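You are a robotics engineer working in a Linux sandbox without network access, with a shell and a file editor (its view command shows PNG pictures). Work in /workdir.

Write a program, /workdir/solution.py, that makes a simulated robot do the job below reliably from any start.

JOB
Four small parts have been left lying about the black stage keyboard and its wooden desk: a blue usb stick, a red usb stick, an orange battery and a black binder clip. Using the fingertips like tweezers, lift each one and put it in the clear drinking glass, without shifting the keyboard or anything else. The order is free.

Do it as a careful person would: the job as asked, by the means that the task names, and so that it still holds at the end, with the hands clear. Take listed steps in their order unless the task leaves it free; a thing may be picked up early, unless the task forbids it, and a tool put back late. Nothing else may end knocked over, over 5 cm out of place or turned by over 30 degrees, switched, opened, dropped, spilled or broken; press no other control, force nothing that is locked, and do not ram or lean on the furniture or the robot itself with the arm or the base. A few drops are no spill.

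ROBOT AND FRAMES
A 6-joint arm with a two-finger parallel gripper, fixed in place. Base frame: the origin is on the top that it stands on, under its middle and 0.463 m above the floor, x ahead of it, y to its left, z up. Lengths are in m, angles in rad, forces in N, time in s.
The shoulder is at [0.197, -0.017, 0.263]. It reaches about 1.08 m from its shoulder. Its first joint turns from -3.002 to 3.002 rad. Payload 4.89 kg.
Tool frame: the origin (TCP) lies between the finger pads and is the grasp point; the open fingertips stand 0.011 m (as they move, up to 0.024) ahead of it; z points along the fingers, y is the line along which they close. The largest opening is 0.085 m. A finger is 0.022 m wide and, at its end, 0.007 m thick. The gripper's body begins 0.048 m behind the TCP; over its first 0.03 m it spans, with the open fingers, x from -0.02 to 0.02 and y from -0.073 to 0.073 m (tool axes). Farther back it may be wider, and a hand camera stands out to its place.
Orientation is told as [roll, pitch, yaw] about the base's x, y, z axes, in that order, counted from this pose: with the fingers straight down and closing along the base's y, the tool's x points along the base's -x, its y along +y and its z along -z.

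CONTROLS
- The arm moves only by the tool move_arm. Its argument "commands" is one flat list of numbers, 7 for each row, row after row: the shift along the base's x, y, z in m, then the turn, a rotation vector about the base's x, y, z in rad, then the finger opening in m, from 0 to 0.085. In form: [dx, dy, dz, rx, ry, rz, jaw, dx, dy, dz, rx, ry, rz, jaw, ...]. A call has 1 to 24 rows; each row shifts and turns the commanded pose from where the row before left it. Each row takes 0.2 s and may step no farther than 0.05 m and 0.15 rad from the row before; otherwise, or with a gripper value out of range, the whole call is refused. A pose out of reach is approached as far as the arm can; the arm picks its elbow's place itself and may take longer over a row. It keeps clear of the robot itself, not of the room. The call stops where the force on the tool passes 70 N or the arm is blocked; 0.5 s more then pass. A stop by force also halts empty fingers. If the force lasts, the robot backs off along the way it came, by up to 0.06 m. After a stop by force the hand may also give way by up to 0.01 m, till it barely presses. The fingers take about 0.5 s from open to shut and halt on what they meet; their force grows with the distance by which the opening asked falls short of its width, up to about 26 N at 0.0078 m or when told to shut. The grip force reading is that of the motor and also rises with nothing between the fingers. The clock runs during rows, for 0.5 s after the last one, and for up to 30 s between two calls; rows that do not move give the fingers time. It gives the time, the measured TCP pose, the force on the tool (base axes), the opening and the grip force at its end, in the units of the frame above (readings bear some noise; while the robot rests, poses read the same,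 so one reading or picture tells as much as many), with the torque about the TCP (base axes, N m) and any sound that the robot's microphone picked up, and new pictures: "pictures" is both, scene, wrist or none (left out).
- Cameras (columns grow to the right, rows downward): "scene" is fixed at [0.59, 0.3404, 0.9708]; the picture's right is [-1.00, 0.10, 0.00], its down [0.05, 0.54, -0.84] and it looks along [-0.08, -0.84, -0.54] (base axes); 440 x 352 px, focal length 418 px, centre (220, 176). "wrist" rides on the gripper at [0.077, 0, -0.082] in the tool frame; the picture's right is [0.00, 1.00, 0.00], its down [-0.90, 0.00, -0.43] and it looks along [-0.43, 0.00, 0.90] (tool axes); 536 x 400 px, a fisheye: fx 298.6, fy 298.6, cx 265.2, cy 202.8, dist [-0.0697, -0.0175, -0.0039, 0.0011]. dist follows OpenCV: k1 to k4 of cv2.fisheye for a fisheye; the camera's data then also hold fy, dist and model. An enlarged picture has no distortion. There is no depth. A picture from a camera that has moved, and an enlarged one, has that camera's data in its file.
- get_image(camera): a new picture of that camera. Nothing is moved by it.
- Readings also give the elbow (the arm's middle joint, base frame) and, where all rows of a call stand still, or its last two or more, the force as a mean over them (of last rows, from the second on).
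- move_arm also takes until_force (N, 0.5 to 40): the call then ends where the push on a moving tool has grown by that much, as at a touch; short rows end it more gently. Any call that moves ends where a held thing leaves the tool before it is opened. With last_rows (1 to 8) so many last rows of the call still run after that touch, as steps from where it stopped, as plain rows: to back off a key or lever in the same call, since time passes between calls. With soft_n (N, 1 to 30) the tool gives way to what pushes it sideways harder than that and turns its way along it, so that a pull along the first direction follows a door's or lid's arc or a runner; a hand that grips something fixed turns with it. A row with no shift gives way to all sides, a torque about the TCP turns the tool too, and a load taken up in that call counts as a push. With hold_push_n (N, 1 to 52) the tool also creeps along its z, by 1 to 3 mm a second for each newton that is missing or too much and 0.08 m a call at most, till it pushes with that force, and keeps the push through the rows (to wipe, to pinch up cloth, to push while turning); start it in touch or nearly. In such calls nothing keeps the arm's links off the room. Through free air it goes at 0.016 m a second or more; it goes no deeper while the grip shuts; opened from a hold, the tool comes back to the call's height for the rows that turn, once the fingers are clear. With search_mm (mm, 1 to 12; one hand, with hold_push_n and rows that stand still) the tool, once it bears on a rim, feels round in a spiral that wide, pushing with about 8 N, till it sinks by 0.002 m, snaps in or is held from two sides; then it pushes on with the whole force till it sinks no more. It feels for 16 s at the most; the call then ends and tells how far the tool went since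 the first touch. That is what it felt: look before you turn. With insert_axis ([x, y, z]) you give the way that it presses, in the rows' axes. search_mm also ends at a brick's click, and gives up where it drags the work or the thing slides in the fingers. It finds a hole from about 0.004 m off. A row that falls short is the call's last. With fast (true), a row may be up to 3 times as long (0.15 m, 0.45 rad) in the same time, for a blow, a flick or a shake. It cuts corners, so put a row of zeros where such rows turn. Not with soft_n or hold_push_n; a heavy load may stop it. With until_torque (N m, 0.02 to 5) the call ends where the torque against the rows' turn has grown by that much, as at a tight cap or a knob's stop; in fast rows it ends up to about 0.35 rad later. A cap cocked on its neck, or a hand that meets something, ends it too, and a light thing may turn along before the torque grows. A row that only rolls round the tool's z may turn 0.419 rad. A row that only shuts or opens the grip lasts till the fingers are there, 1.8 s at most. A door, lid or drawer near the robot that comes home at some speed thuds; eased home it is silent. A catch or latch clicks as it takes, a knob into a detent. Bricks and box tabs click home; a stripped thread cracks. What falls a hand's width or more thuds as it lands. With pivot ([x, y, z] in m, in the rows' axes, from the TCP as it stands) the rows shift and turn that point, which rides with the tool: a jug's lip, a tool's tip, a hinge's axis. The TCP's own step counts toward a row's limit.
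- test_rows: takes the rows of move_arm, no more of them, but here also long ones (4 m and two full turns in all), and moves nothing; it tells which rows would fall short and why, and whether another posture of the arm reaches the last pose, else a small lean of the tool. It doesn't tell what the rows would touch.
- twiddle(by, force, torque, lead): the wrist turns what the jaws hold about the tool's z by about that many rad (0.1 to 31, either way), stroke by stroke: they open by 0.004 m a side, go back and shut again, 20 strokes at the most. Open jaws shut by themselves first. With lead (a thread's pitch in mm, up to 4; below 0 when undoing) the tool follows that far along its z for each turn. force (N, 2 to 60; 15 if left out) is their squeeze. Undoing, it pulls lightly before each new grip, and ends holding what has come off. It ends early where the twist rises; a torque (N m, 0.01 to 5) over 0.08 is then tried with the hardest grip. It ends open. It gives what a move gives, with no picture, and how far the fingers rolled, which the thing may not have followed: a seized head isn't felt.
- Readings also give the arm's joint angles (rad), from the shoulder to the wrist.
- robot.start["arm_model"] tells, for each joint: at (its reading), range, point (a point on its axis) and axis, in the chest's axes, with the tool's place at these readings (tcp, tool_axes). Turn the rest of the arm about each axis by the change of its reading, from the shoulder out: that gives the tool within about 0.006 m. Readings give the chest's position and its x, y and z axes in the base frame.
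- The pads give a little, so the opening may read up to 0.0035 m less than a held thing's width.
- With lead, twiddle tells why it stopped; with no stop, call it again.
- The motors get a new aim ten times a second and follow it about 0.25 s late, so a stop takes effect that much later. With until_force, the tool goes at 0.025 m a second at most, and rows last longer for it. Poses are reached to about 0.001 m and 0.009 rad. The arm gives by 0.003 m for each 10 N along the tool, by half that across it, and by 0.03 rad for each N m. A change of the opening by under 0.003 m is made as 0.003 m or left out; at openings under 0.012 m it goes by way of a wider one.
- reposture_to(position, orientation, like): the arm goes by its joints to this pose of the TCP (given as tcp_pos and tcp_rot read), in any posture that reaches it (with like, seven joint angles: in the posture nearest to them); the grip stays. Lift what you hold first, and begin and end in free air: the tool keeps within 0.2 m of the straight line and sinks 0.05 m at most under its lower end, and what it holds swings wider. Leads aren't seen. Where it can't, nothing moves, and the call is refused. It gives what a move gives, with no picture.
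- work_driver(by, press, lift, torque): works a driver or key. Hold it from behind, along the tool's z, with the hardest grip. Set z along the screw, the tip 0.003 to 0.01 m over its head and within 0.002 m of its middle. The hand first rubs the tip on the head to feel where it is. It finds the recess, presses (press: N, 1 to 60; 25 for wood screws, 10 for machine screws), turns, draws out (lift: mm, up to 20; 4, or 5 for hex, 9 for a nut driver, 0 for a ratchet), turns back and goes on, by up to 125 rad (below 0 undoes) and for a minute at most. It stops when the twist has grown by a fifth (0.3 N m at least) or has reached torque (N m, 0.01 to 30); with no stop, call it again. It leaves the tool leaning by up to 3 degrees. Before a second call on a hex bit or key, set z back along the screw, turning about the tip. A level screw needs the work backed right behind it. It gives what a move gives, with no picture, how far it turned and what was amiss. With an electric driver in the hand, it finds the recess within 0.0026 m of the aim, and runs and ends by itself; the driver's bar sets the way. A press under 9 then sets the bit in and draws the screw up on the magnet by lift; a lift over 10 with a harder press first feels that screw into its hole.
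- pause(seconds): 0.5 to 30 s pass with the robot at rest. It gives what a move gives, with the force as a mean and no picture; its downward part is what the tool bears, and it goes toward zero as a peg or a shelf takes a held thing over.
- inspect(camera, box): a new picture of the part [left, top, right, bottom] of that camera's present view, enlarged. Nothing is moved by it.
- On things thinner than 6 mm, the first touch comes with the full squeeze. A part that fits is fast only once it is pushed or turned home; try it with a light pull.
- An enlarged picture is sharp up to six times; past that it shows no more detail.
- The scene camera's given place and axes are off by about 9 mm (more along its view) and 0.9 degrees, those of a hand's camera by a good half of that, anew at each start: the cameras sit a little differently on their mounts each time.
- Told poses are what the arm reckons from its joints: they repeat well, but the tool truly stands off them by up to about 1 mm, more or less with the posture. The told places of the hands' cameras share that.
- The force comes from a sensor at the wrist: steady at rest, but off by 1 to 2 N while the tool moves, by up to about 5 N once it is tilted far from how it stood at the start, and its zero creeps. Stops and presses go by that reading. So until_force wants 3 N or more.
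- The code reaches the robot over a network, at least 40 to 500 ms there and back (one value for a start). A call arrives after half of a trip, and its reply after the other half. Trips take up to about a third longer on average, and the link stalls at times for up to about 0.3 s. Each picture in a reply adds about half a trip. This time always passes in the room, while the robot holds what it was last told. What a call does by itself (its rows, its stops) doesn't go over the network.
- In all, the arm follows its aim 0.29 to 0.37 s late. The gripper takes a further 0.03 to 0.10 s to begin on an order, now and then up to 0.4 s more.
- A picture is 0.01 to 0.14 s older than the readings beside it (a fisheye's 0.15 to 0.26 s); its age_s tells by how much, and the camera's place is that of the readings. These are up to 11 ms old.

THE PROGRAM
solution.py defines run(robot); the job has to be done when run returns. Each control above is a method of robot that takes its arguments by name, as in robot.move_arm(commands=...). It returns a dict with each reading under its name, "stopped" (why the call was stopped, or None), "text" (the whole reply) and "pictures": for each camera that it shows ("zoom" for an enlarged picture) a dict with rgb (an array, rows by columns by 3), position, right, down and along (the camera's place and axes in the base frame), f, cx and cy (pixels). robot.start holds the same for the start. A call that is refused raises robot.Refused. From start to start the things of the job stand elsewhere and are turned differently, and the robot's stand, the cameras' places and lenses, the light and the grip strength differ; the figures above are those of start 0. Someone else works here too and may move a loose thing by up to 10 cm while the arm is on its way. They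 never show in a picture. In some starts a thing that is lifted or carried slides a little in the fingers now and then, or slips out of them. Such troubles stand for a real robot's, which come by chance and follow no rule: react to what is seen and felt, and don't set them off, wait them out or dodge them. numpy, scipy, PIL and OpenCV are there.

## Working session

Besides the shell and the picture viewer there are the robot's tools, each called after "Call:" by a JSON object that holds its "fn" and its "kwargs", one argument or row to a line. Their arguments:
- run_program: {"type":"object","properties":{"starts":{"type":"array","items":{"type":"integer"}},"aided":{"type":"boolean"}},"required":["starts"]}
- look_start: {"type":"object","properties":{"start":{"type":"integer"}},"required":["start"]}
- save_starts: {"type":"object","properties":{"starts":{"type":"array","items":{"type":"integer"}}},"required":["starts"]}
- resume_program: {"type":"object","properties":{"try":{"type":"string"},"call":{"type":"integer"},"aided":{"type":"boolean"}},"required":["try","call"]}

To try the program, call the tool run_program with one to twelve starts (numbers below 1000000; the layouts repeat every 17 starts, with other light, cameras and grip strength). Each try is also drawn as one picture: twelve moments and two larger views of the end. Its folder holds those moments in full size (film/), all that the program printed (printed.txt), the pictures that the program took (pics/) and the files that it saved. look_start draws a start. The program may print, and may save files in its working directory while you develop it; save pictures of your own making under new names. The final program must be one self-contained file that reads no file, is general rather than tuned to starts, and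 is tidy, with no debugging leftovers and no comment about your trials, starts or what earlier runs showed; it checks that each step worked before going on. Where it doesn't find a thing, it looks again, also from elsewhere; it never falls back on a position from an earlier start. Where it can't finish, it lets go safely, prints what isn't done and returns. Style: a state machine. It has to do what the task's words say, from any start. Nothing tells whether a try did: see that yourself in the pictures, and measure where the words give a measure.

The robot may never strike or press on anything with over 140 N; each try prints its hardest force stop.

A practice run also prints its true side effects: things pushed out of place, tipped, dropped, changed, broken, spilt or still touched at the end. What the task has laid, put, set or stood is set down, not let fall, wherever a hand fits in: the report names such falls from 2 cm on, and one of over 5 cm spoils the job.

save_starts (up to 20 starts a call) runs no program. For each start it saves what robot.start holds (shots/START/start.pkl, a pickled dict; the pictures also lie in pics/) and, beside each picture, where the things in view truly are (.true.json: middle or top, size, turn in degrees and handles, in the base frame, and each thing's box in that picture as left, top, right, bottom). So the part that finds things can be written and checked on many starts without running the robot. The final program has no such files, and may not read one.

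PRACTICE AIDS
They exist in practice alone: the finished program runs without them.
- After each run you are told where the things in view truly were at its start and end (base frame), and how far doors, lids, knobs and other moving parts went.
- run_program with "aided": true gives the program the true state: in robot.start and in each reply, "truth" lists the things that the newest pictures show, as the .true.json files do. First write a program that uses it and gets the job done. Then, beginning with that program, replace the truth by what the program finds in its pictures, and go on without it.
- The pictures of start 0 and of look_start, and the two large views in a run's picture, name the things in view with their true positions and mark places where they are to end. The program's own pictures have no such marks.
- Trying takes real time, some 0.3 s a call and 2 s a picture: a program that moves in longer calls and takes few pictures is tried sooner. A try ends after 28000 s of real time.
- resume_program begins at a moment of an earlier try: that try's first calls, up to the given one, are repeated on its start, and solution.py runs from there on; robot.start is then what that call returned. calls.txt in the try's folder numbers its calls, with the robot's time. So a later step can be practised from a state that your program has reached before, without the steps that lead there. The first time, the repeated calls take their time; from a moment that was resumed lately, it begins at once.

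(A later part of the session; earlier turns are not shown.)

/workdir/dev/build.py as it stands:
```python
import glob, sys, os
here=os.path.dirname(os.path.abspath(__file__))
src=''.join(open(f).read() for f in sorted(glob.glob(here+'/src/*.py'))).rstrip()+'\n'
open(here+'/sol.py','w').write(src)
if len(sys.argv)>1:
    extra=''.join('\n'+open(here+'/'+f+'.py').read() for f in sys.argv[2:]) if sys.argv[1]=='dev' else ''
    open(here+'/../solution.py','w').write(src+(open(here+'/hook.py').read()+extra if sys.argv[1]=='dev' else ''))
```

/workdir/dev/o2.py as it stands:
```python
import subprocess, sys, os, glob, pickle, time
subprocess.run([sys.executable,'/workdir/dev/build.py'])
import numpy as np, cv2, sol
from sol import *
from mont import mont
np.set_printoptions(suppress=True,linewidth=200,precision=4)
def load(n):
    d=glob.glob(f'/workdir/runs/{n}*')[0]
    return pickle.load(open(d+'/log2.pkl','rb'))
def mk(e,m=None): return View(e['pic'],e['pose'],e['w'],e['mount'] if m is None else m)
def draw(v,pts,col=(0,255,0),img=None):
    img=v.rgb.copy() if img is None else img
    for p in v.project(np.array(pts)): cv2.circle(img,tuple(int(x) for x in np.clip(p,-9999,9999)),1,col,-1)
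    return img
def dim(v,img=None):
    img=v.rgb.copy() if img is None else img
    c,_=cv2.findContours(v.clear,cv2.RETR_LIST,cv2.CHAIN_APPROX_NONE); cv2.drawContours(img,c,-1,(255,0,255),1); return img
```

```bash
cd /workdir/dev; python story.py 019; grep -n "carry red" -A45 ../runs/019_start46/trace.txt | cut -c1-220 | head -90
```

```text
019_start35 
   BIN: P(0.32,-0.50,0.33 l0.0) OK 
   BAT: P(0.44,-0.65,0.33 l0.0) OK 
   BLU: P(0.67,-0.27,0.44 l0.3) OK 
   RED: P(0.79,-0.19,0.42 l0.0) OK
019_start36 
   BIN: P(0.35,-0.46,0.33 l0.0) OK 
   BAT: P(0.44,-0.65,0.33 l0.0) OK 
   BLU: P(0.68,-0.27,0.44 l0.3) OK 
   RED: P(0.79,-0.20,0.42 l0.0) OK
019_start37 
   BIN: P(0.28,-0.56,0.33 l0.0) OK 
   BAT: P(0.40,-0.69,0.33 l0.0) OK 
   BLU: P(0.64,-0.31,0.44 l0.3) OK 
   RED: P(0.75,-0.23,0.42 l0.0) OK
019_start38 
   BIN: P(0.36,-0.48,0.33 l0.0) OK 
   BAT: P(0.44,-0.65,0.33 l0.0) OK 
   BLU: P(0.68,-0.27,0.44 l0.3) OK 
   RED: P(0.79,-0.20,0.42 l0.0) s2 <no room for hand at c153> s1 <isnt where it was thought to c162> s14 s1 <no room for hand at c207> s1 <no room for hand at c210> s1 <no room for hand at c213> s14 s2 <no room for hand at c265> s15
019_start39 
   BIN: P(0.33,-0.62,0.33 l0.0) OK 
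   BAT: P(0.44,-0.72,0.33 l0.1) OK 
   BLU: P(0.67,-0.34,0.44 l0.3) OK 
   RED: P(0.79,-0.27,0.43 l0.1) OK
019_start40 
   BIN: P(0.36,-0.51,0.33 l0.0) OK 
   BAT: P(0.44,-0.65,0.33 l0.0) OK 
   BLU: P(0.67,-0.27,0.44 l0.1) OK 
   RED: P(0.79,-0.19,0.42 l0.0) OK
019_start41 
   BIN: P(0.34,-0.59,0.33 l0.0) OK 
   BAT: P(0.44,-0.72,0.33 l0.1) OK 
   BLU: P(0.67,-0.34,0.44 l0.1) <SLIP c109> s1 s3 P(0.54,-0.62,0.33 l0.6 w18/41) OK 
   RED: P(0.79,-0.27,0.42 l0.1) OK
019_start42 
   BIN: P(0.33,-0.58,0.33 l0.0) OK 
   BAT: P(0.44,-0.65,0.33 l0.0) OK 
   BLU: P(0.67,-0.27,0.44 l0.2) OK 
   RED: P(0.79,-0.20,0.42 l0.0) OK
019_start43 
   BIN: P(0.29,-0.53,0.33 l0.0) OK 
   BAT: P(0.44,-0.65,0.33 l0.0) OK 
   BLU: P(0.68,-0.27,0.44 l0.3) OK 
   RED: P(0.79,-0.19,0.42 l0.0) <SLIP c133> s1 s1 P(0.54,-0.34,0.33 l0.3 w18/53) <SLIP c154> s1 s1 P(0.53,-0.37,0.33 l0.1) OK
019_start44 
   BIN: P(0.31,-0.64,0.33 l0.0) OK 
   BAT: P(0.44,-0.72,0.33 l0.1) OK 
   BLU: P(0.68,-0.34,0.44 l0.3) OK 
   RED: P(0.79,-0.27,0.42 l0.1) OK
019_start45 
   BIN: P(0.32,-0.54,0.33 l0.0) OK 
   BAT: P(0.44,-0.65,0.33 l0.0) OK 
   BLU: P(0.67,-0.27,0.44 l0.1) OK 
   RED: P(0.79,-0.20,0.42 l0.0) OK
019_start46 
   BIN: P(0.33,-0.51,0.33 l0.0) OK 
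   BAT: P(0.44,-0.65,0.33 l0.1) OK s1 
   BLU: s1 P(0.67,-0.28,0.44 l0.2 w18/41) OK 
   RED: P(0.79,-0.20,0.42 l0.0) <SLIP c147> s1 s1 P(0.60,-0.45,0.33 l0.7 w18/53) <fingers didnt close on  as t c176> P(0.61,-0.44,0.33 l0.7 w18/53) <something is in way of finge c189> P(0.61,-0.45,0.33 l0.7 w18/53) <something is in way of finge c202> P(0.61,-0.45,0.33 l0.8 w18/53) <something is in way of finge c216> P(0.60,-0.44,0.33 l0.7 w18/53) <fingers didnt close on  as t c241> P(0.60,-0.43,0.33 l0.6 w18/41) <fingers didnt close on  as t c259> P(0.60,-0.45,0.34 l0.7 w18/41) <fingers didnt close on  as t c283> P(0.60,-0.45,0.33 l0.7 w18/53) <fingers didnt close on  as t c307> P(0.61,-0.44,0.34 l0.7) <fingers didnt close on  as t c331> P(0.61,-0.44,0.33 l0.8 w18/53) <something is in way of finge c345> P(0.61,-0.43,0.33 l0.6 w18/53) <fingers didnt close on  as t c361> P(0.61,-0.43,0.34 l0.8 w18/41) <something is in way of finge c374> P(0.62,-0.42,0.33 l0.6 w18/53) <fingers didnt close on  as t c396> P(0.61,-0.44,0.34 l0.7 w18/53) <something is in way of finge c410> P(0.62,-0.43,0.33 l0.6 w18/33) <something is in way of finge c423>
138:[300.0 c146 r550] == carry red USB stick [ 0.7878 -0.195   0.4736 -0.0035  0.001  -2.426 ] w 0.018
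139-[300.0 c146 r551]    plan_insertion  [ 0.4509 -0.4321  0.4338  0.      0.     -2.426 ] [ 0.4509 -0.4321  0.3747  0.      0.     -2.426 ] 0.2s
140-[300.0 c146 r551]    plan_route  [ 0.6738 -0.271   0.5105 -0.1742 -0.1204 -2.4672] [ 0.503  -0.3998  0.4686 -0.1947 -0.0382 -2.3268] 0.2s
141-[300.0 c147 r557]    !! heard: thud
142-[300.0 c147 r557]    !! stopped in row 14: the held thing left the tool; the commanded pose is now the measured one
143-[304.0 c147 r557]    EXC Setback('the red USB stick slipped out of the fingers')
144-[304.0 c147 r557] == recover red USB stick [ 0.5325 -0.3779  0.4756 -0.1883 -0.0511 -2.3477] w 0.0
145-[304.0 c147 r557] == choose red USB stick [ 0.5325 -0.3779  0.4756 -0.1883 -0.0511 -2.3477] w 0.0
146-[304.0 c147 r557] == search red USB stick [ 0.5325 -0.3779  0.4756 -0.1883 -0.0511 -2.3477] w 0.0
147-[304.0 c147 r557] == review red USB stick [ 0.5325 -0.3779  0.4756 -0.1883 -0.0511 -2.3477] w 0.0
148-[304.0 c147 r557]    plan_view  [ 0.3943 -0.4895  0.4359  0.1768 -0.1768 -2.3437] 0.0s
149-[306.6 c149 r562]    find_rim [66] [ 0.4482 -0.4341  0.3874] 0.2s
150-[306.6 c150 r564]    spot [67] ([ 0.4225 -0.4365  0.3284] [ 0.  0. 96.] 0.04) 0.1s
151-[306.6 c150 r564] == search red USB stick [ 0.3941 -0.4899  0.4357  0.1736 -0.1772 -2.3466] w 0.0
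152-[306.6 c150 r564]    plan_view  [ 0.4902 -0.3879  0.4907  0.      0.     -2.8765] 0.0s
153-[310.5 c152 r568]    find_rim [68] [ 0.4486 -0.4338  0.3874] 0.2s
154-[310.5 c153 r570]    spot [69] ([ 0.6096 -0.4501  0.3057] [ 0.  0. 96.] 0.32) ([ 0.4356 -0.4701  0.3057] [ 0.  0. 24.] 0.03) ([ 0.4836 -0.4421  0.3057] [ 0.  0. 84.] 0.03) 0.1s
155-[310.5 c153 r570] == aim red USB stick [ 0.4906 -0.3872  0.4917  0.0039  0.001  -2.876 ] w 0.0852
156-[310.5 c153 r571]    plan_grasp  pinch [ 0.6037 -0.4436  0.3312 -0.4481 -0.3551 -1.1161] aside [-0.0526 -0.028   0.    ] w 0.018 open 0.041 cost 0.7 1.2s
157-[310.5 c153 r571]    plan_route  [ 0.4872 -0.3901  0.477  -0.2218 -0.0409 -2.5025] [ 0.488  -0.404   0.466  -0.397  -0.1591 -1.5577] 0.2s
158-[318.1 c155 r580]    find_rim [70] None 0.2s
159-[321.3 c158 r585]    find_rim [72] None 0.2s
160-[321.3 c159 r586]    spot [71] ([ 0.6112 -0.4501  0.3057] [  0.   0. 108.] 0.27) 0.1s
161-[321.3 c159 r587]    spot [73] ([ 0.6112 -0.4509  0.3057] [ 0.  0. 96.] 0.32) 0.1s
162-[321.3 c159 r587]    measure [71, 73] ([ 0.6104 -0.4501  0.3066] [  0.8   1.3 -81. ] 1.00) 0.4s
163-[321.3 c159 r587]    plan_grasp  pinch [ 0.6029 -0.4463  0.3295 -0.445  -0.5404 -0.7638] aside [-0.0028 -0.0538  0.027 ] w 0.018 open 0.053 cost 1.3 0.7s
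164-[326.1 c161 r592]    find_rim [74] None 0.2s
165-[329.2 c164 r598]    find_rim [76] None 0.2s
166-[329.2 c165 r599]    spot [75] ([ 0.6104 -0.4509  0.3066] [  0.   0. 108.] 0.27) 0.1s
167-[329.2 c165 r599]    spot [77] ([ 0.6104 -0.4501  0.3066] [  0.   0. 108.] 0.26) 0.1s
168-[329.2 c165 r600]    measure [75, 77] ([ 0.6091 -0.4487  0.3074] [  0.1   2.3 -79.8] 1.00) 0.5s
169-[329.2 c165 r600]    plan_grasp  pinch [ 0.6015 -0.445   0.3295 -0.4334 -0.5498 -0.7425] aside [-0.0016 -0.0538  0.027 ] w 0.018 open 0.053 cost 1.3 0.6s
170-[333.4 c166 r603] == pinch red USB stick [ 0.5332 -0.3912  0.433  -0.4334 -0.5479 -0.7481] w 0.0533
171-[338.7 c167 r608]    feel True err mm [ 0.6 -0.4 -0.8 -2.1 -2.   5.7] z 0.3567 F [-0.2, 0.3, -1.7]
172-[338.7 c169 r612]    still_there  True 0.0s
173-[338.7 c170 r615]    !! stopped in row 10: the force on the tool changed by as much as was asked; the commanded pose now lies on the row's line, as far along as the tool got
174-[344.1 c171 r617]    feel True err mm [-0.6  0.6  0.3  1.6  4.7 -4.4] z 0.3338 F [-2.8, 1.0, -1.5]
175-[344.1 c172 r619]    !! stopped in row 2: the force on the tool changed by as much as was asked; the commanded pose now lies on the row's line, as far along as the tool got
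176-[345.5 c173 r621]    !! stopped in row 2: the force on the tool changed by as much as was asked; the commanded pose now lies on the row's line, as far along as the tool got
177-[346.8 c173 r621]    feel False err mm [-3.5  2.6  4.3  1.8  1.8 -3.6] z 0.3338 F [-0.8, 0.5, -1.4]
178-[350.4 c175 r624]    grip 0.0 -> 0.0 F 33.9 [-0.2, 0.5, -2.1]
179-[352.5 c176 r626]    grip 0.0533 -> 0.0533 F 0.0 [-0.1, 0.5, -1.9]
180-[352.5 c176 r626]    EXC Setback("the fingers didn't close on the red USB stick as they should")
181-[352.5 c176 r626] == recover red USB stick [ 0.598  -0.4413  0.3357 -0.4316 -0.548  -0.7461] w 0.0533
182-[355.7 c177 r629] == choose red USB stick [ 0.5335 -0.3913  0.4329 -0.4356 -0.5544 -0.7354] w 0.0533
183-[355.7 c177 r629] == aim red USB stick [ 0.5335 -0.3913  0.4329 -0.4356 -0.5544 -0.7354] w 0.0533
```

View /workdir/runs/019_start46/film.png

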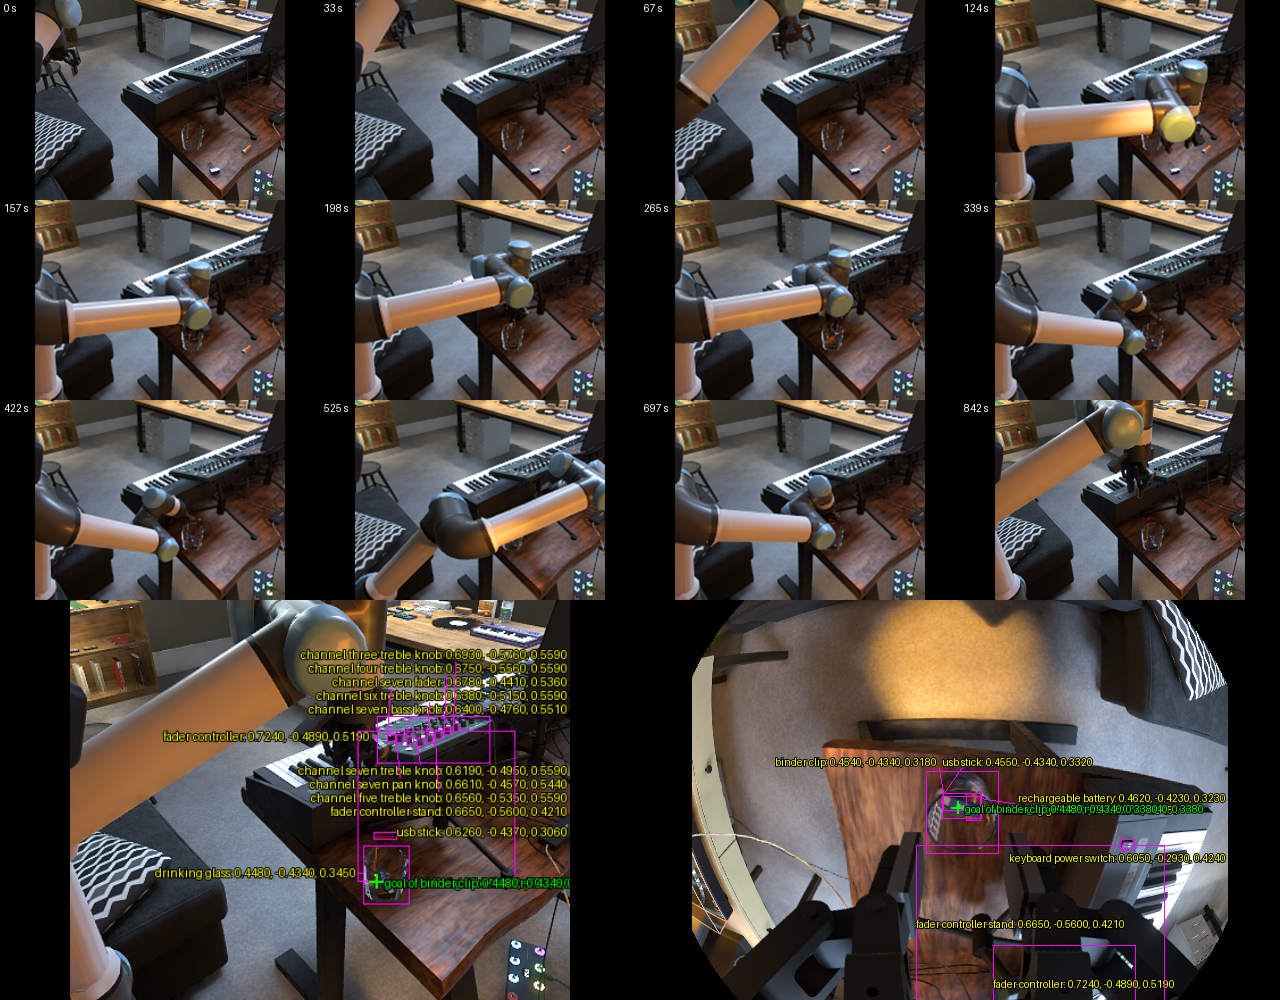

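```bash
cd /workdir/dev; grep -n "feel\|grip\|plan_grasp\|measure\|EXC" ../runs/019_start46/trace.txt | sed -n '40,140p' | cut -c1-200; cat mont.py t22.py
```

```text
142:[300.0 c147 r557]    !! stopped in row 14: the held thing left the tool; the commanded pose is now the measured one
143:[304.0 c147 r557]    EXC Setback('the red USB stick slipped out of the fingers')
156:[310.5 c153 r571]    plan_grasp  pinch [ 0.6037 -0.4436  0.3312 -0.4481 -0.3551 -1.1161] aside [-0.0526 -0.028   0.    ] w 0.018 open 0.041 cost 0.7 1.2s
162:[321.3 c159 r587]    measure [71, 73] ([ 0.6104 -0.4501  0.3066] [  0.8   1.3 -81. ] 1.00) 0.4s
163:[321.3 c159 r587]    plan_grasp  pinch [ 0.6029 -0.4463  0.3295 -0.445  -0.5404 -0.7638] aside [-0.0028 -0.0538  0.027 ] w 0.018 open 0.053 cost 1.3 0.7s
168:[329.2 c165 r600]    measure [75, 77] ([ 0.6091 -0.4487  0.3074] [  0.1   2.3 -79.8] 1.00) 0.5s
169:[329.2 c165 r600]    plan_grasp  pinch [ 0.6015 -0.445   0.3295 -0.4334 -0.5498 -0.7425] aside [-0.0016 -0.0538  0.027 ] w 0.018 open 0.053 cost 1.3 0.6s
171:[338.7 c167 r608]    feel True err mm [ 0.6 -0.4 -0.8 -2.1 -2.   5.7] z 0.3567 F [-0.2, 0.3, -1.7]
174:[344.1 c171 r617]    feel True err mm [-0.6  0.6  0.3  1.6  4.7 -4.4] z 0.3338 F [-2.8, 1.0, -1.5]
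177:[346.8 c173 r621]    feel False err mm [-3.5  2.6  4.3  1.8  1.8 -3.6] z 0.3338 F [-0.8, 0.5, -1.4]
178:[350.4 c175 r624]    grip 0.0 -> 0.0 F 33.9 [-0.2, 0.5, -2.1]
179:[352.5 c176 r626]    grip 0.0533 -> 0.0533 F 0.0 [-0.1, 0.5, -1.9]
180:[352.5 c176 r626]    EXC Setback("the fingers didn't close on the red USB stick as they should")
184:[355.7 c177 r630]    plan_grasp  pinch [ 0.6024 -0.444   0.3288 -0.472  -0.5144 -0.7425] aside [-0.0016 -0.0528  0.0289] w 0.018 open 0.053 cost 1.3 1.1s
189:[361.8 c183 r642]    measure [81, 83] ([ 0.6131 -0.446   0.3068] [  1.    2.  -80.6] 1.00) 0.5s
190:[361.8 c183 r642]    plan_grasp  pinch [ 0.6057 -0.4423  0.3295 -0.4409 -0.5438 -0.7561] aside [-0.0024 -0.0538  0.027 ] w 0.018 open 0.053 cost 1.3 0.7s
192:[371.6 c185 r652]    feel True err mm [ 1.3 -0.1  0.1  0.5  0.5 -0. ] z 0.3576 F [0.0, 0.4, -2.0]
196:[376.6 c189 r661]    feel False err mm [-2.4  2.1  3.   1.9  1.9 -0.1] z 0.3365 F [-1.0, 0.5, -1.5]
197:[376.6 c189 r661]    EXC Setback('something is in the way of the fingers')
201:[379.7 c190 r666]    plan_grasp  pinch [ 0.6057 -0.4423  0.3295 -0.4409 -0.5438 -0.7561] aside [-0.0024 -0.0538  0.027 ] w 0.018 open 0.053 cost 1.3 1.2s
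206:[385.9 c196 r676]    measure [87, 89] ([ 0.6128 -0.4459  0.3073] [  0.7   2.4 -80.1] 1.00) 0.4s
207:[385.9 c196 r677]    plan_grasp  pinch [ 0.6076 -0.4495  0.3288 -0.475  -0.5116 -0.7483] aside [-0.002  -0.0528  0.0289] w 0.018 open 0.053 cost 1.6 0.7s
209:[395.6 c198 r684]    feel True err mm [-0.5  1.4 -1.  -3.2  0.4 -1.4] z 0.3558 F [0.2, 0.3, -1.6]
213:[400.3 c202 r691]    feel False err mm [-4.5  4.7  7.   2.4 -2.   2. ] z 0.3398 F [-0.7, 0.9, -1.4]
214:[400.3 c202 r691]    EXC Setback('something is in the way of the fingers')
218:[403.4 c203 r696]    plan_grasp  pinch [ 0.6038 -0.439   0.3275 -0.57   -0.6139 -0.7483] aside [ 0.0343 -0.0319  0.052 ] w 0.018 open 0.053 cost 1.3 1.2s
223:[409.8 c209 r708]    measure [93, 95] ([ 0.6128 -0.4456  0.3073] [  0.2   1.9 -80.6] 1.00) 0.4s
224:[409.8 c209 r709]    plan_grasp  pinch [ 0.6052 -0.447   0.3275 -0.5756 -0.6087 -0.7575] aside [ 0.034  -0.0322  0.052 ] w 0.018 open 0.053 cost 1.6 0.9s
227:[421.2 c212 r720]    feel True err mm [ 1.5 -0.5 -1.1 -3.8  6.  -6.4] z 0.3544 F [0.0, 0.5, -1.9]
231:[426.4 c216 r728]    feel False err mm [-3.1  2.8  4.4 -2.1  4.4 -5.5] z 0.3359 F [-0.9, 0.7, -1.8]
232:[426.4 c216 r728]    EXC Setback('something is in the way of the fingers')
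236:[429.7 c217 r732]    plan_grasp  pinch [ 0.6033 -0.4431  0.3327  0.6406 -0.3697  1.3841] aside [-0.0564  0.0156  0.    ] w 0.018 open 0.041 cost 1.1 1.1s
241:[441.6 c224 r748]    measure [99, 101] ([ 0.6111 -0.4473  0.3073] [ -0.2  -0.3 -82.4] 1.00) 0.4s
242:[441.6 c224 r749]    plan_grasp  pinch [ 0.5998 -0.4419  0.3325  0.4856 -0.5579  1.053 ] aside [-0.0482  0.0331  0.    ] w 0.018 open 0.053 cost 1.7 0.9s
247:[449.8 c230 r761]    measure [103, 105] ([ 0.6111 -0.4469  0.3074] [  0.4  -0.4 -82.7] 1.00) 0.4s
248:[449.8 c230 r761]    plan_grasp  pinch [ 0.5999 -0.4415  0.3325  0.4832 -0.56    1.0485] aside [-0.0481  0.0333  0.    ] w 0.018 open 0.053 cost 1.7 0.8s
250:[459.7 c232 r768]    feel True err mm [ 0.2  1.2 -0.1  3.1  3.3  6.7] z 0.3604 F [-0.8, -1.0, 0.3]
253:[465.1 c236 r777]    feel True err mm [-0.5 -0.1  0.5 -3.6 -3.  -4.7] z 0.337 F [-0.8, -1.6, 0.4]
256:[467.8 c238 r781]    feel False err mm [-3.2 -2.5  4.6 -1.9 -2.  -1. ] z 0.3371 F [-1.4, -0.8, 0.7]
257:[471.5 c240 r785]    grip 0.0 -> 0.0 F 31.3 [-0.1, -1.3, 0.5]
258:[473.6 c241 r788]    grip 0.0533 -> 0.0535 F 0.1 [-0.3, -1.4, 0.3]
259:[473.6 c241 r788]    EXC Setback("the fingers didn't close on the red USB stick as they should")
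263:[476.7 c242 r792]    plan_grasp  pinch [ 0.6015 -0.4334  0.3335 -0.3836 -0.4738 -1.0931] aside [-0.0184 -0.0555  0.0144] w 0.018 open 0.041 cost 1.1 1.1s
269:[488.0 c249 r807]    measure [109, 111] ([ 0.6133 -0.4463  0.3071] [  1.    1.6 -81. ] 1.00) 0.4s
270:[488.0 c249 r808]    plan_grasp  pinch [ 0.6033 -0.433   0.3335 -0.3696 -0.4848 -1.0638] aside [-0.0167 -0.056   0.0144] w 0.018 open 0.041 cost 1.1 0.9s
272:[497.6 c251 r817]    feel True err mm [-0.7 -0.6 -0.1  1.  -6.5  3.4] z 0.3614 F [0.1, 0.3, -1.7]
274:[501.6 c254 r824]    feel True err mm [ 0.6 -0.3 -0.7  1.4  4.3  3.5] z 0.3368 F [-0.1, 0.2, -1.3]
277:[504.5 c256 r828]    feel False err mm [-1.6  1.8  3.2 -3.6  4.9 -4.6] z 0.3367 F [-0.7, 0.3, -1.2]
278:[507.9 c258 r833]    grip 0.0 -> 0.0 F 30.2 [0.4, -0.1, -1.6]
279:[509.9 c259 r835]    grip 0.0412 -> 0.0413 F 0.1 [0.4, -0.1, -1.9]
280:[509.9 c259 r835]    EXC Setback("the fingers didn't close on the red USB stick as they should")
284:[512.8 c260 r838]    plan_grasp  pinch [ 0.604  -0.4438  0.3325  0.6383 -0.3737  1.3778] aside [-0.0563  0.016   0.    ] w 0.018 open 0.033 cost 1.7 1.2s
290:[524.9 c267 r852]    measure [115, 117] ([ 0.611  -0.4475  0.3075] [ -0.   -0.7 -82.9] 1.00) 0.4s
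291:[524.9 c267 r853]    plan_grasp  pinch [ 0.5997 -0.442   0.3325  0.4808 -0.5621  1.0443] aside [-0.0479  0.0335  0.    ] w 0.018 open 0.053 cost 1.7 0.8s
296:[533.0 c273 r863]    measure [119, 121] ([ 0.6123 -0.4462  0.3064] [  0.8  -0.1 -82.5] 1.00) 0.4s
297:[533.0 c273 r864]    plan_grasp  pinch [ 0.6012 -0.452   0.3364  0.4545 -0.5299  1.3525] aside [-0.0522  0.0185  0.    ] w 0.018 open 0.041 cost 0.7 0.9s
299:[542.9 c275 r871]    feel True err mm [-0.6  0.2  0.1  0.1  3.7 -0.5] z 0.3645 F [-0.4, -1.5, 0.2]
301:[546.9 c278 r877]    feel True err mm [ 0.9  0.4 -0.1  0.7 -5.4  1.1] z 0.3403 F [-0.2, -1.7, 0.5]
304:[550.2 c280 r883]    feel False err mm [-1.6 -0.7  2.3 -1.   2.9 -0.5] z 0.3387 F [-0.7, -1.3, 0.7]
305:[553.7 c282 r887]    grip 0.0 -> 0.0 F 24.9 [-0.4, -1.6, 0.6]
306:[555.6 c283 r890]    grip 0.0412 -> 0.0413 F 0.0 [-0.4, -1.8, 0.6]
307:[555.6 c283 r890]    EXC Setback("the fingers didn't close on the red USB stick as they should")
311:[558.7 c284 r895]    plan_grasp  pinch [ 0.6041 -0.4331  0.3312 -0.3103 -0.4802 -0.7891] aside [-0.0409 -0.0434  0.    ] w 0.018 open 0.053 cost 1.7 1.2s
316:[570.1 c291 r910]    measure [125, 127] ([ 0.6128 -0.4461  0.3075] [  0.3   2.1 -80.1] 1.00) 0.4s
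317:[570.1 c291 r911]    plan_grasp  pinch [ 0.6022 -0.446   0.3325 -0.2963 -0.6777 -0.7489] aside [-0.0013 -0.0569  0.0197] w 0.018 open 0.053 cost 1.3 0.8s
322:[577.5 c297 r922]    measure [129, 131] ([ 0.614  -0.4465  0.3062] [  1.4   1.5 -80.5] 1.00) 0.4s
323:[577.5 c297 r923]    plan_grasp  pinch [ 0.6034 -0.4463  0.3325 -0.301  -0.6756 -0.7558] aside [-0.0017 -0.0569  0.0197] w 0.018 open 0.053 cost 1.3 0.7s
325:[587.2 c299 r930]    feel True err mm [ 0.2  0.4  0.1 -1.5 -1.6 -2.4] z 0.3606 F [-0.1, -0.1, -1.5]
327:[591.4 c302 r936]    feel True err mm [ 0.8  0.4 -0.5 -1.5 -1.6 -2.4] z 0.336 F [0.0, -0.2, -1.7]
330:[594.9 c304 r941]    feel False err mm [-1.2  0.9  1.6 -1.3  6.6 -0.5] z 0.3341 F [-0.2, 0.0, -1.2]
331:[598.5 c306 r946]    grip 0.0 -> 0.0 F 32.0 [0.2, -0.3, -1.5]
332:[600.7 c307 r948]    grip 0.0533 -> 0.0535 F 0.2 [0.0, -0.3, -1.5]
333:[600.7 c307 r948]    EXC Setback("the fingers didn't close on the red USB stick as they should")
337:[604.0 c308 r952]    plan_grasp  pinch [ 0.6046 -0.444   0.3327  0.6413 -0.3686  1.3858] aside [-0.0564  0.0155  0.    ] w 0.018 open 0.041 cost 1.1 1.0s
342:[615.2 c315 r968]    measure [135, 137] ([ 0.6171 -0.4412  0.3074] [  0.5  -0.4 -82.6] 1.00) 0.4s
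343:[615.2 c315 r969]    plan_grasp  pinch [ 0.6048 -0.4259  0.3355 -0.4996 -0.4876  1.7005] aside [-0.0357  0.0294  0.    ] w 0.018 open 0.032 cost 0.4 0.8s
349:[625.0 c321 r982]    measure [139, 141] ([ 0.6172 -0.44    0.307 ] [  2.4   2.1 -81. ] 1.00) 0.4s
350:[625.0 c321 r983]    plan_grasp  pinch [ 0.6066 -0.4373  0.3355 -0.4861 -0.5011  1.7279] aside [-0.0365  0.0284  0.    ] w 0.018 open 0.032 cost 0.0 0.9s
352:[634.8 c323 r991]    feel True err mm [  1.2   0.1  -0.5   0.4 -10.4   5.7] z 0.363 F [0.4, 0.6, -1.7]
354:[638.7 c326 r996]    feel True err mm [-0.2 -0.4  0.3  4.4  5.5 -3.4] z 0.3398 F [0.0, 0.7, -1.8]
357:[642.3 c328 r1002]    feel False err mm [-1.4  1.1  2.6 -2.8 -3.7 -4.4] z 0.3381 F [-1.8, 0.5, -2.0]
358:[645.9 c330 r1008]    grip 0.0 -> 0.0 F 34.8 [0.1, 0.5, -1.6]
359:[647.8 c331 r1009]    grip 0.032 -> 0.0319 F 0.0 [-0.1, 0.5, -1.7]
360:[647.8 c331 r1009]    EXC Setback("the fingers didn't close on the red USB stick as they should")
364:[650.9 c332 r1013]    plan_grasp  pinch [ 0.6089 -0.4423  0.3282 -0.5416 -0.6413 -0.7637] aside [ 0.0328 -0.0334  0.052 ] w 0.018 open 0.053 cost 1.6 1.3s
369:[660.9 c338 r1026]    measure [145, 147] ([ 0.6194 -0.4399  0.3064] [  1.    1.7 -80.7] 1.00) 0.4s
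370:[660.9 c338 r1027]    plan_grasp  pinch [ 0.611  -0.4422  0.3282 -0.5381 -0.6442 -0.7583] aside [ 0.033  -0.0333  0.052 ] w 0.018 open 0.053 cost 1.6 1.0s
373:[672.5 c341 r1036]    feel True err mm [-0.2 -0.1 -1.2 -1.5 -4.  -1.1] z 0.355 F [-0.3, 0.1, -2.1]
377:[677.5 c345 r1044]    feel False err mm [-3.9  3.4  4.8  6.2  5.2 -2.6] z 0.337 F [-0.6, 0.4, -1.6]
378:[677.5 c345 r1044]    EXC Setback('something is in the way of the fingers')
382:[680.8 c346 r1049]    plan_grasp  pinch [ 0.6089 -0.4292  0.3331 -0.2067 -0.5735 -0.7583] aside [-0.0372 -0.045   0.    ] w 0.018 open 0.053 cost 1.7 1.2s
387:[687.1 c352 r1060]    measure [151, 153] ([ 0.6192 -0.4401  0.3072] [  0.5   2.1 -79.8] 1.00) 0.4s
388:[687.1 c352 r1061]    plan_grasp  pinch [ 0.6085 -0.4296  0.3331 -0.1973 -0.5768 -0.742 ] aside [-0.0364 -0.0456  0.    ] w 0.018 open 0.053 cost 1.7 1.0s
390:[696.8 c354 r1068]    feel True err mm [-0.4 -0.  -0.7 -0.   3.7  1.3] z 0.3604 F [0.2, -0.3, -1.4]
392:[700.8 c357 r1073]    feel True err mm [-0.1  0.3  0.1 -0.1 -6.2  1.7] z 0.3372 F [-0.3, -0.4, -1.3]
394:[705.0 c359 r1080]    feel True err mm [-0.6  0.6  0.5  0.4  0.4  1.5] z 0.3336 F [-0.1, -1.0, 0.9]
395:[707.1 c360 r1083]    grip 0.0 -> 0.0 F 33.1 [-0.9, -1.0, 3.3]
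396:[709.7 c361 r1085]    grip 0.0533 -> 0.0535 F 0.2 [0.1, -0.3, -1.3]
397:[709.7 c361 r1085]    EXC Setback("the fingers didn't close on the red USB stick as they should")
401:[712.8 c362 r1089]    plan_grasp  pinch [ 0.6062 -0.4338  0.3364  0.479  -0.5079 -1.742 ] aside [-0.0024 -0.06    0.    ] w 0.018 open 0.041 cost 1.1 1.2s
408:[721.7 c368 r1101]    measure [157, 159] ([ 0.6261 -0.4364  0.3079] [  2.5  -0.8 -83.8] 1.00) 0.4s
import sys
from PIL import Image, ImageDraw
import os
def mont(files, out, cols=3, size=None, labels=True):
    ims=[Image.open(f).convert('RGB') if isinstance(f,str) else Image.fromarray(f) for f in files]
    if size: ims=[im.resize((size,int(im.size[1]*size/im.size[0])),Image.LANCZOS) for im in ims]
    w=max(i.size[0] for i in ims); h=max(i.size[1] for i in ims)
    rows=(len(ims)+cols-1)//cols
    M=Image.new('RGB',(w*cols,h*rows)); d=ImageDraw.Draw(M)
    for i,im in enumerate(ims):
        M.paste(im,((i%cols)*w,(i//cols)*h))
        if labels is True and isinstance(files[i],str): d.text(((i%cols)*w+3,(i//cols)*h+3),os.path.basename(files[i]),fill=(0,255,0))
        elif isinstance(labels,list): d.text(((i%cols)*w+3,(i//cols)*h+3),str(labels[i]),fill=(0,255,0))
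    M.save(out)
if __name__=='__main__':
    mont(sys.argv[3:],sys.argv[1],int(sys.argv[2]))
from o2 import *
D=load(sys.argv[1]); c=D['cloud']; u=(c[:,0]+c[:,1])/2**.5; v=(c[:,0]-c[:,1])/2**.5; z=c[:,2]
def plot(a,b,col,ra,rb,m):
    img=np.zeros((int((rb[1]-rb[0])*1400),int((ra[1]-ra[0])*1400),3),np.uint8)
    i=((rb[1]-b[m])*1400).astype(int); j=((a[m]-ra[0])*1400).astype(int); k=(i>=0)&(j>=0)&(i<img.shape[0])&(j<img.shape[1])
    cols=cv2.applyColorMap(np.clip(col[m]*255,0,255).astype(np.uint8)[:,None],cv2.COLORMAP_TURBO)[:,0,::-1]
    img[i[k],j[k]]=cols[k]; return img
ims=[plot(v,z,(u+.1)/.4,(.5,1.0),(.27,.62),(u>0.0)&(u<.25)),plot(u,z,(v-.7)/.3,(-.15,.35),(.27,.62),(v>.6)&(v<1.0)),plot(u,v,(z-.29)/.18,(-.15,.35),(.55,1.0),z<.47)]
L=D['log']; ims.append([e for e in L if e['tag'].startswith('search') and 'dist' in e['pic']][int(sys.argv[2])]['pic']['rgb'])
mont(ims,'/workdir/pics/a.png',2)
```

```bash
cd /workdir/dev; cat > t23.py <<'E'
from o2 import *
D=load(sys.argv[1]); L=D['log']
ims=[]
for n in map(int,sys.argv[2:]):
    v=mk(L[n]); im=cv2.resize(v.rgb,(480,360)); cv2.putText(im,f"{n} {L[n]['tag']}",(5,15),0,.5,(0,255,0),1); ims.append(im)
while len(ims)%3: ims.append(ims[0]*0)
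cv2.imwrite('/workdir/pics/a.png',np.vstack([np.hstack(ims[i:i+3]) for i in range(0,len(ims),3)])[...,::-1])
E
python t23.py 019_start46 68 74 76 77 78 79 80 82 84
```

```text
(no output)
```

View /workdir/pics/a.png

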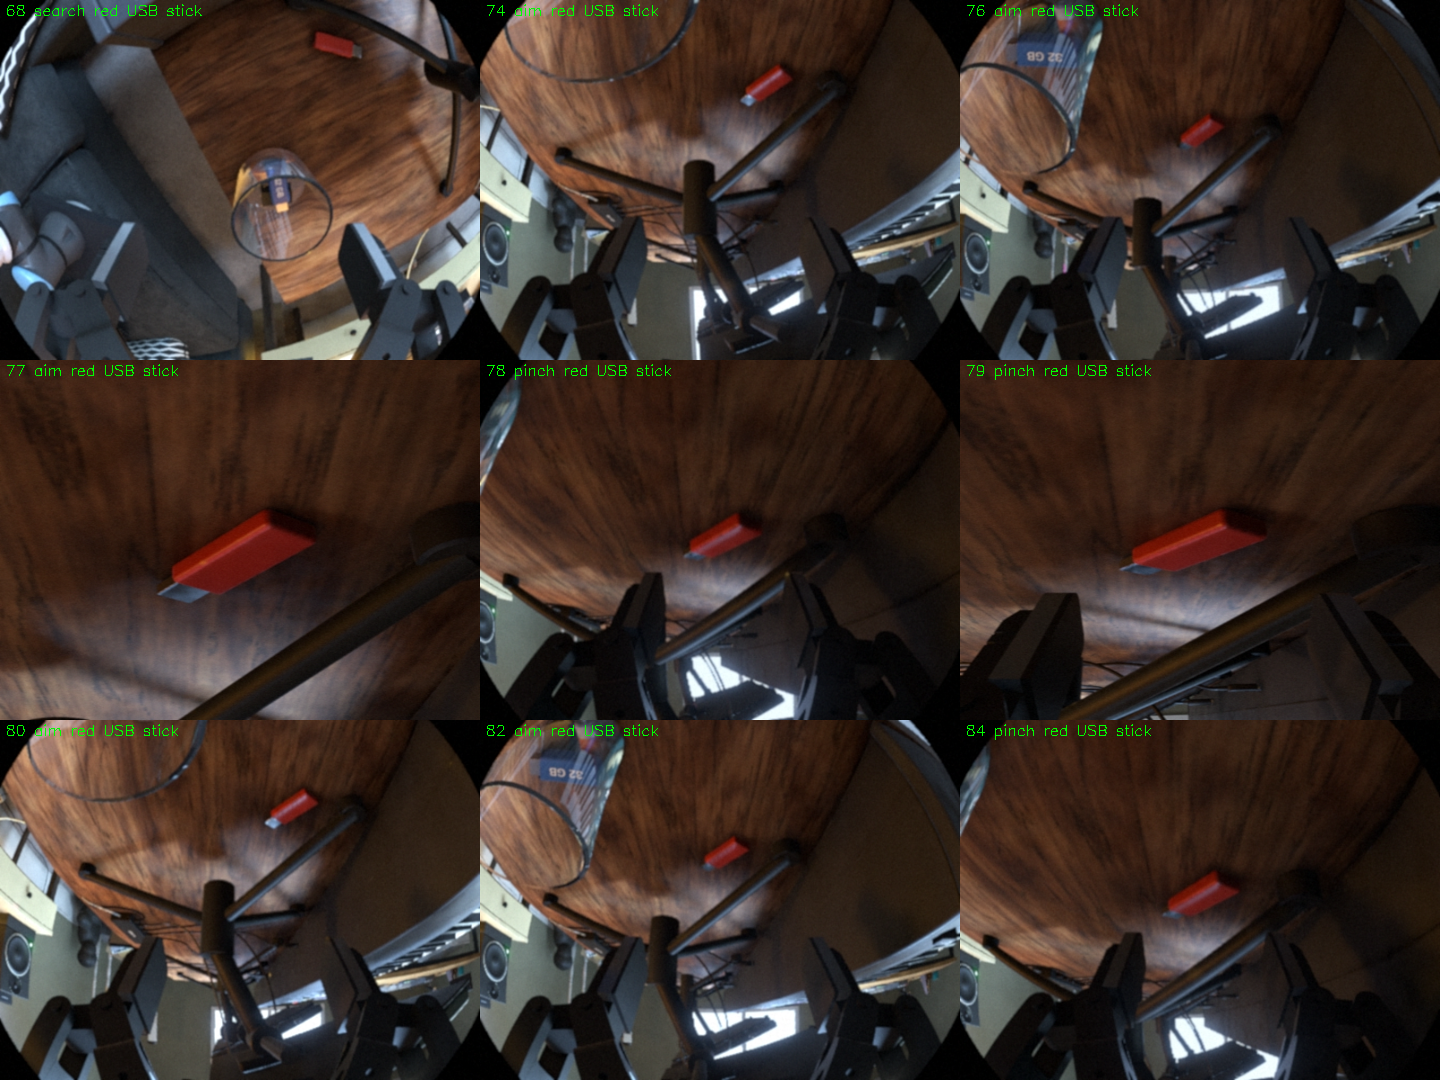

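```bash
cd /workdir/dev; cat > t24.py <<'E'
import glob,re,sys,numpy as np
uv=lambda p:(round((p[0]+p[1])/2**.5,3),round((p[0]-p[1])/2**.5,3),round(p[2],3))
for d in sorted(sum((glob.glob(f'/workdir/runs/{a}*') for a in sys.argv[1:]),[])):
    ls=open(d+'/trace.txt').read().split('\n'); print(d[-11:])
    for i,l in enumerate(ls):
        if 'INJECT' in l:
            p=eval(l.split('at ')[1]); 
            nxt=[x for x in ls[i:] if 'truth' in x]
            part=[x for x in ls[:i] if '== carry' in x][-1].split('carry ')[1][:3]
            tr=[eval(x.split('truth ')[1]) for x in nxt[:2]]
            g=[t for t in tr[0] if 'drink' in t[0]]; 
            print('  ',part,'at',uv(p),'glass',uv(g[0][1])[:2] if g else None,'->',[uv(t[1]) for t in tr[-1] if 'drink' not in t[0]])
E
python t24.py 018; python t22.py 019_start46 0
```

```text
018_start24
   bin at (-0.099, 0.68, 0.45) glass (-0.01, 0.652) -> [(-0.127, 0.598, -0.461)]
   bat at (-0.132, 0.736, 0.436) glass (-0.01, 0.652) -> [(-0.148, 0.755, 0.309)]
   bat at (-0.098, 0.701, 0.429) glass (-0.01, 0.652) -> [(-0.109, 0.703, 0.309)]
   bat at (-0.065, 0.68, 0.431) glass (-0.01, 0.652) -> [(-0.108, 0.699, 0.309)]
   blu at (0.173, 0.712, 0.501) glass (-0.01, 0.652) -> [(0.22, 0.719, 0.42), (0.372, 0.745, 0.401)]
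   blu at (0.019, 0.686, 0.453) glass (-0.01, 0.652) -> [(0.02, 0.704, 0.306), (0.372, 0.745, 0.401)]
   red at (0.2, 0.71, 0.491) glass (-0.01, 0.652) -> [(0.02, 0.704, 0.306), (0.27, 0.716, 0.401)]
   red at (0.14, 0.705, 0.496) glass (-0.012, 0.651) -> [(-0.006, 0.73, 0.306), (0.215, 0.765, 0.421)]
   red at (-0.004, 0.671, 0.453) glass (-0.012, 0.651) -> [(-0.006, 0.73, 0.306), (0.047, 0.719, 0.306)]
018_start26
   bin at (-0.089, 0.639, 0.432) glass (-0.071, 0.64) -> [(-0.675, 0.752, -0.455)]
   bat at (-0.087, 0.681, 0.431) glass (-0.071, 0.64) -> [(-0.098, 0.716, 0.309)]
   bat at (-0.078, 0.642, 0.435) glass (-0.071, 0.64) -> [(0.281, 0.67, 0.419), (0.421, 0.696, 0.401)]
   blu at (0.137, 0.652, 0.504) glass (-0.071, 0.64) -> [(0.134, 0.716, 0.311), (0.421, 0.696, 0.401)]
   red at (0.208, 0.657, 0.495) glass (-0.071, 0.64) -> [(0.134, 0.716, 0.311), (0.264, 0.669, 0.421)]
   red at (-0.012, 0.637, 0.446) glass (-0.071, 0.64) -> [(0.134, 0.716, 0.311), (0.014, 0.687, 0.306)]
   red at (-0.056, 0.635, 0.433) glass (-0.071, 0.64) -> [(-0.675, 0.752, -0.455)]
   blu at (-0.011, 0.649, 0.447) glass (-0.071, 0.64) -> [(0.07, 0.624, 0.306), (-0.078, 0.647, 0.322)]
   blu at (-0.074, 0.641, 0.44) glass (-0.071, 0.64) -> [(-0.071, 0.619, 0.328), (-0.078, 0.643, 0.322)]
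018_start28
   bin at (-0.098, 0.638, 0.427) glass (-0.005, 0.599) -> [(-0.119, 0.626, 0.31)]
   bat at (-0.054, 0.697, 0.428) glass (-0.005, 0.599) -> [(-0.083, 0.725, 0.309)]
   bat at (-0.044, 0.658, 0.432) glass (-0.005, 0.599) -> [(-0.059, 0.695, 0.309)]
   bat at (-0.026, 0.647, 0.436) glass (-0.005, 0.599) -> [(-0.039, 0.665, 0.309)]
   blu at (-0.001, 0.6, 0.433) glass (-0.005, 0.599) -> [(-0.007, 0.611, 0.321), (0.421, 0.696, 0.401)]
   red at (0.101, 0.642, 0.481) glass (-0.005, 0.599) -> [(-0.007, 0.611, 0.321), (0.128, 0.657, 0.306)]
   red at (-0.003, 0.599, 0.437) glass (-0.005, 0.599) -> [(-0.007, 0.611, 0.321), (-0.008, 0.581, 0.332)]
018_start31
   bin at (-0.091, 0.626, 0.431) glass (0.125, 0.631) -> [(-0.112, 0.611, 0.31)]
   bat at (-0.018, 0.652, 0.434) glass (0.027, 0.639) -> [(-0.057, 0.664, 0.309)]
   bat at (0.007, 0.643, 0.439) glass (0.027, 0.639) -> [(-0.031, 0.641, 0.309)]
   bat at (-0.007, 0.639, 0.44) glass (0.027, 0.639) -> [(-0.041, 0.634, 0.309)]
   blu at (0.206, 0.667, 0.509) glass (0.028, 0.639) -> [(0.26, 0.695, 0.421), (0.421, 0.696, 0.401)]
   blu at (-0.062, 0.628, 0.436) glass (0.028, 0.639) -> [(-0.102, 0.622, 0.306), (0.421, 0.696, 0.401)]
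   blu at (0.031, 0.64, 0.436) glass (0.028, 0.639) -> [(-0.057, 0.641, 0.306), (0.421, 0.696, 0.401)]
   red at (0.336, 0.682, 0.498) glass (0.028, 0.639) -> [(0.023, 0.621, 0.323), (0.376, 0.701, 0.413)]
   red at (0.122, 0.645, 0.47) glass (0.028, 0.639) -> [(0.023, 0.621, 0.323), (0.186, 0.359, -0.459)]
018_start32
   bin at (-0.071, 0.641, 0.429) glass (0.077, 0.629) -> [(-0.09, 0.668, 0.31)]
   bat at (-0.018, 0.617, 0.435) glass (0.077, 0.629) -> [(-0.011, 0.636, 0.309)]
   bat at (-0.042, 0.644, 0.438) glass (0.077, 0.629) -> [(-0.074, 0.73, 0.309)]
   bat at (0.014, 0.632, 0.435) glass (0.077, 0.629) -> [(-0.011, 0.629, 0.309)]
   blu at (0.126, 0.651, 0.473) glass (0.077, 0.629) -> [(0.012, 0.377, -0.454), (0.421, 0.696, 0.401)]
   red at (0.133, 0.644, 0.467) glass (0.077, 0.629) -> [(0.012, 0.377, -0.454), (0.134, 0.694, 0.306)]
018_start33
   bin at (-0.065, 0.642, 0.432) glass (0.044, 0.651) -> [(-0.06, 0.633, 0.31)]
   bat at (-0.041, 0.634, 0.436) glass (0.045, 0.65) -> [(-0.044, 0.641, 0.309)]
   bat at (0.032, 0.648, 0.436) glass (0.045, 0.65) -> [(0.281, 0.67, 0.419), (0.421, 0.696, 0.401)]
   red at (0.133, 0.65, 0.489) glass (0.045, 0.65) -> [(-0.112, 0.611, 0.306), (0.221, 0.556, -0.459)]
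   blu at (0.023, 0.648, 0.433) glass (0.045, 0.65) -> [(-0.023, 0.648, 0.306), (0.221, 0.556, -0.459)]
   blu at (0.042, 0.654, 0.44) glass (0.045, 0.649) -> [(-1.018, 1.537, -0.456)]
```

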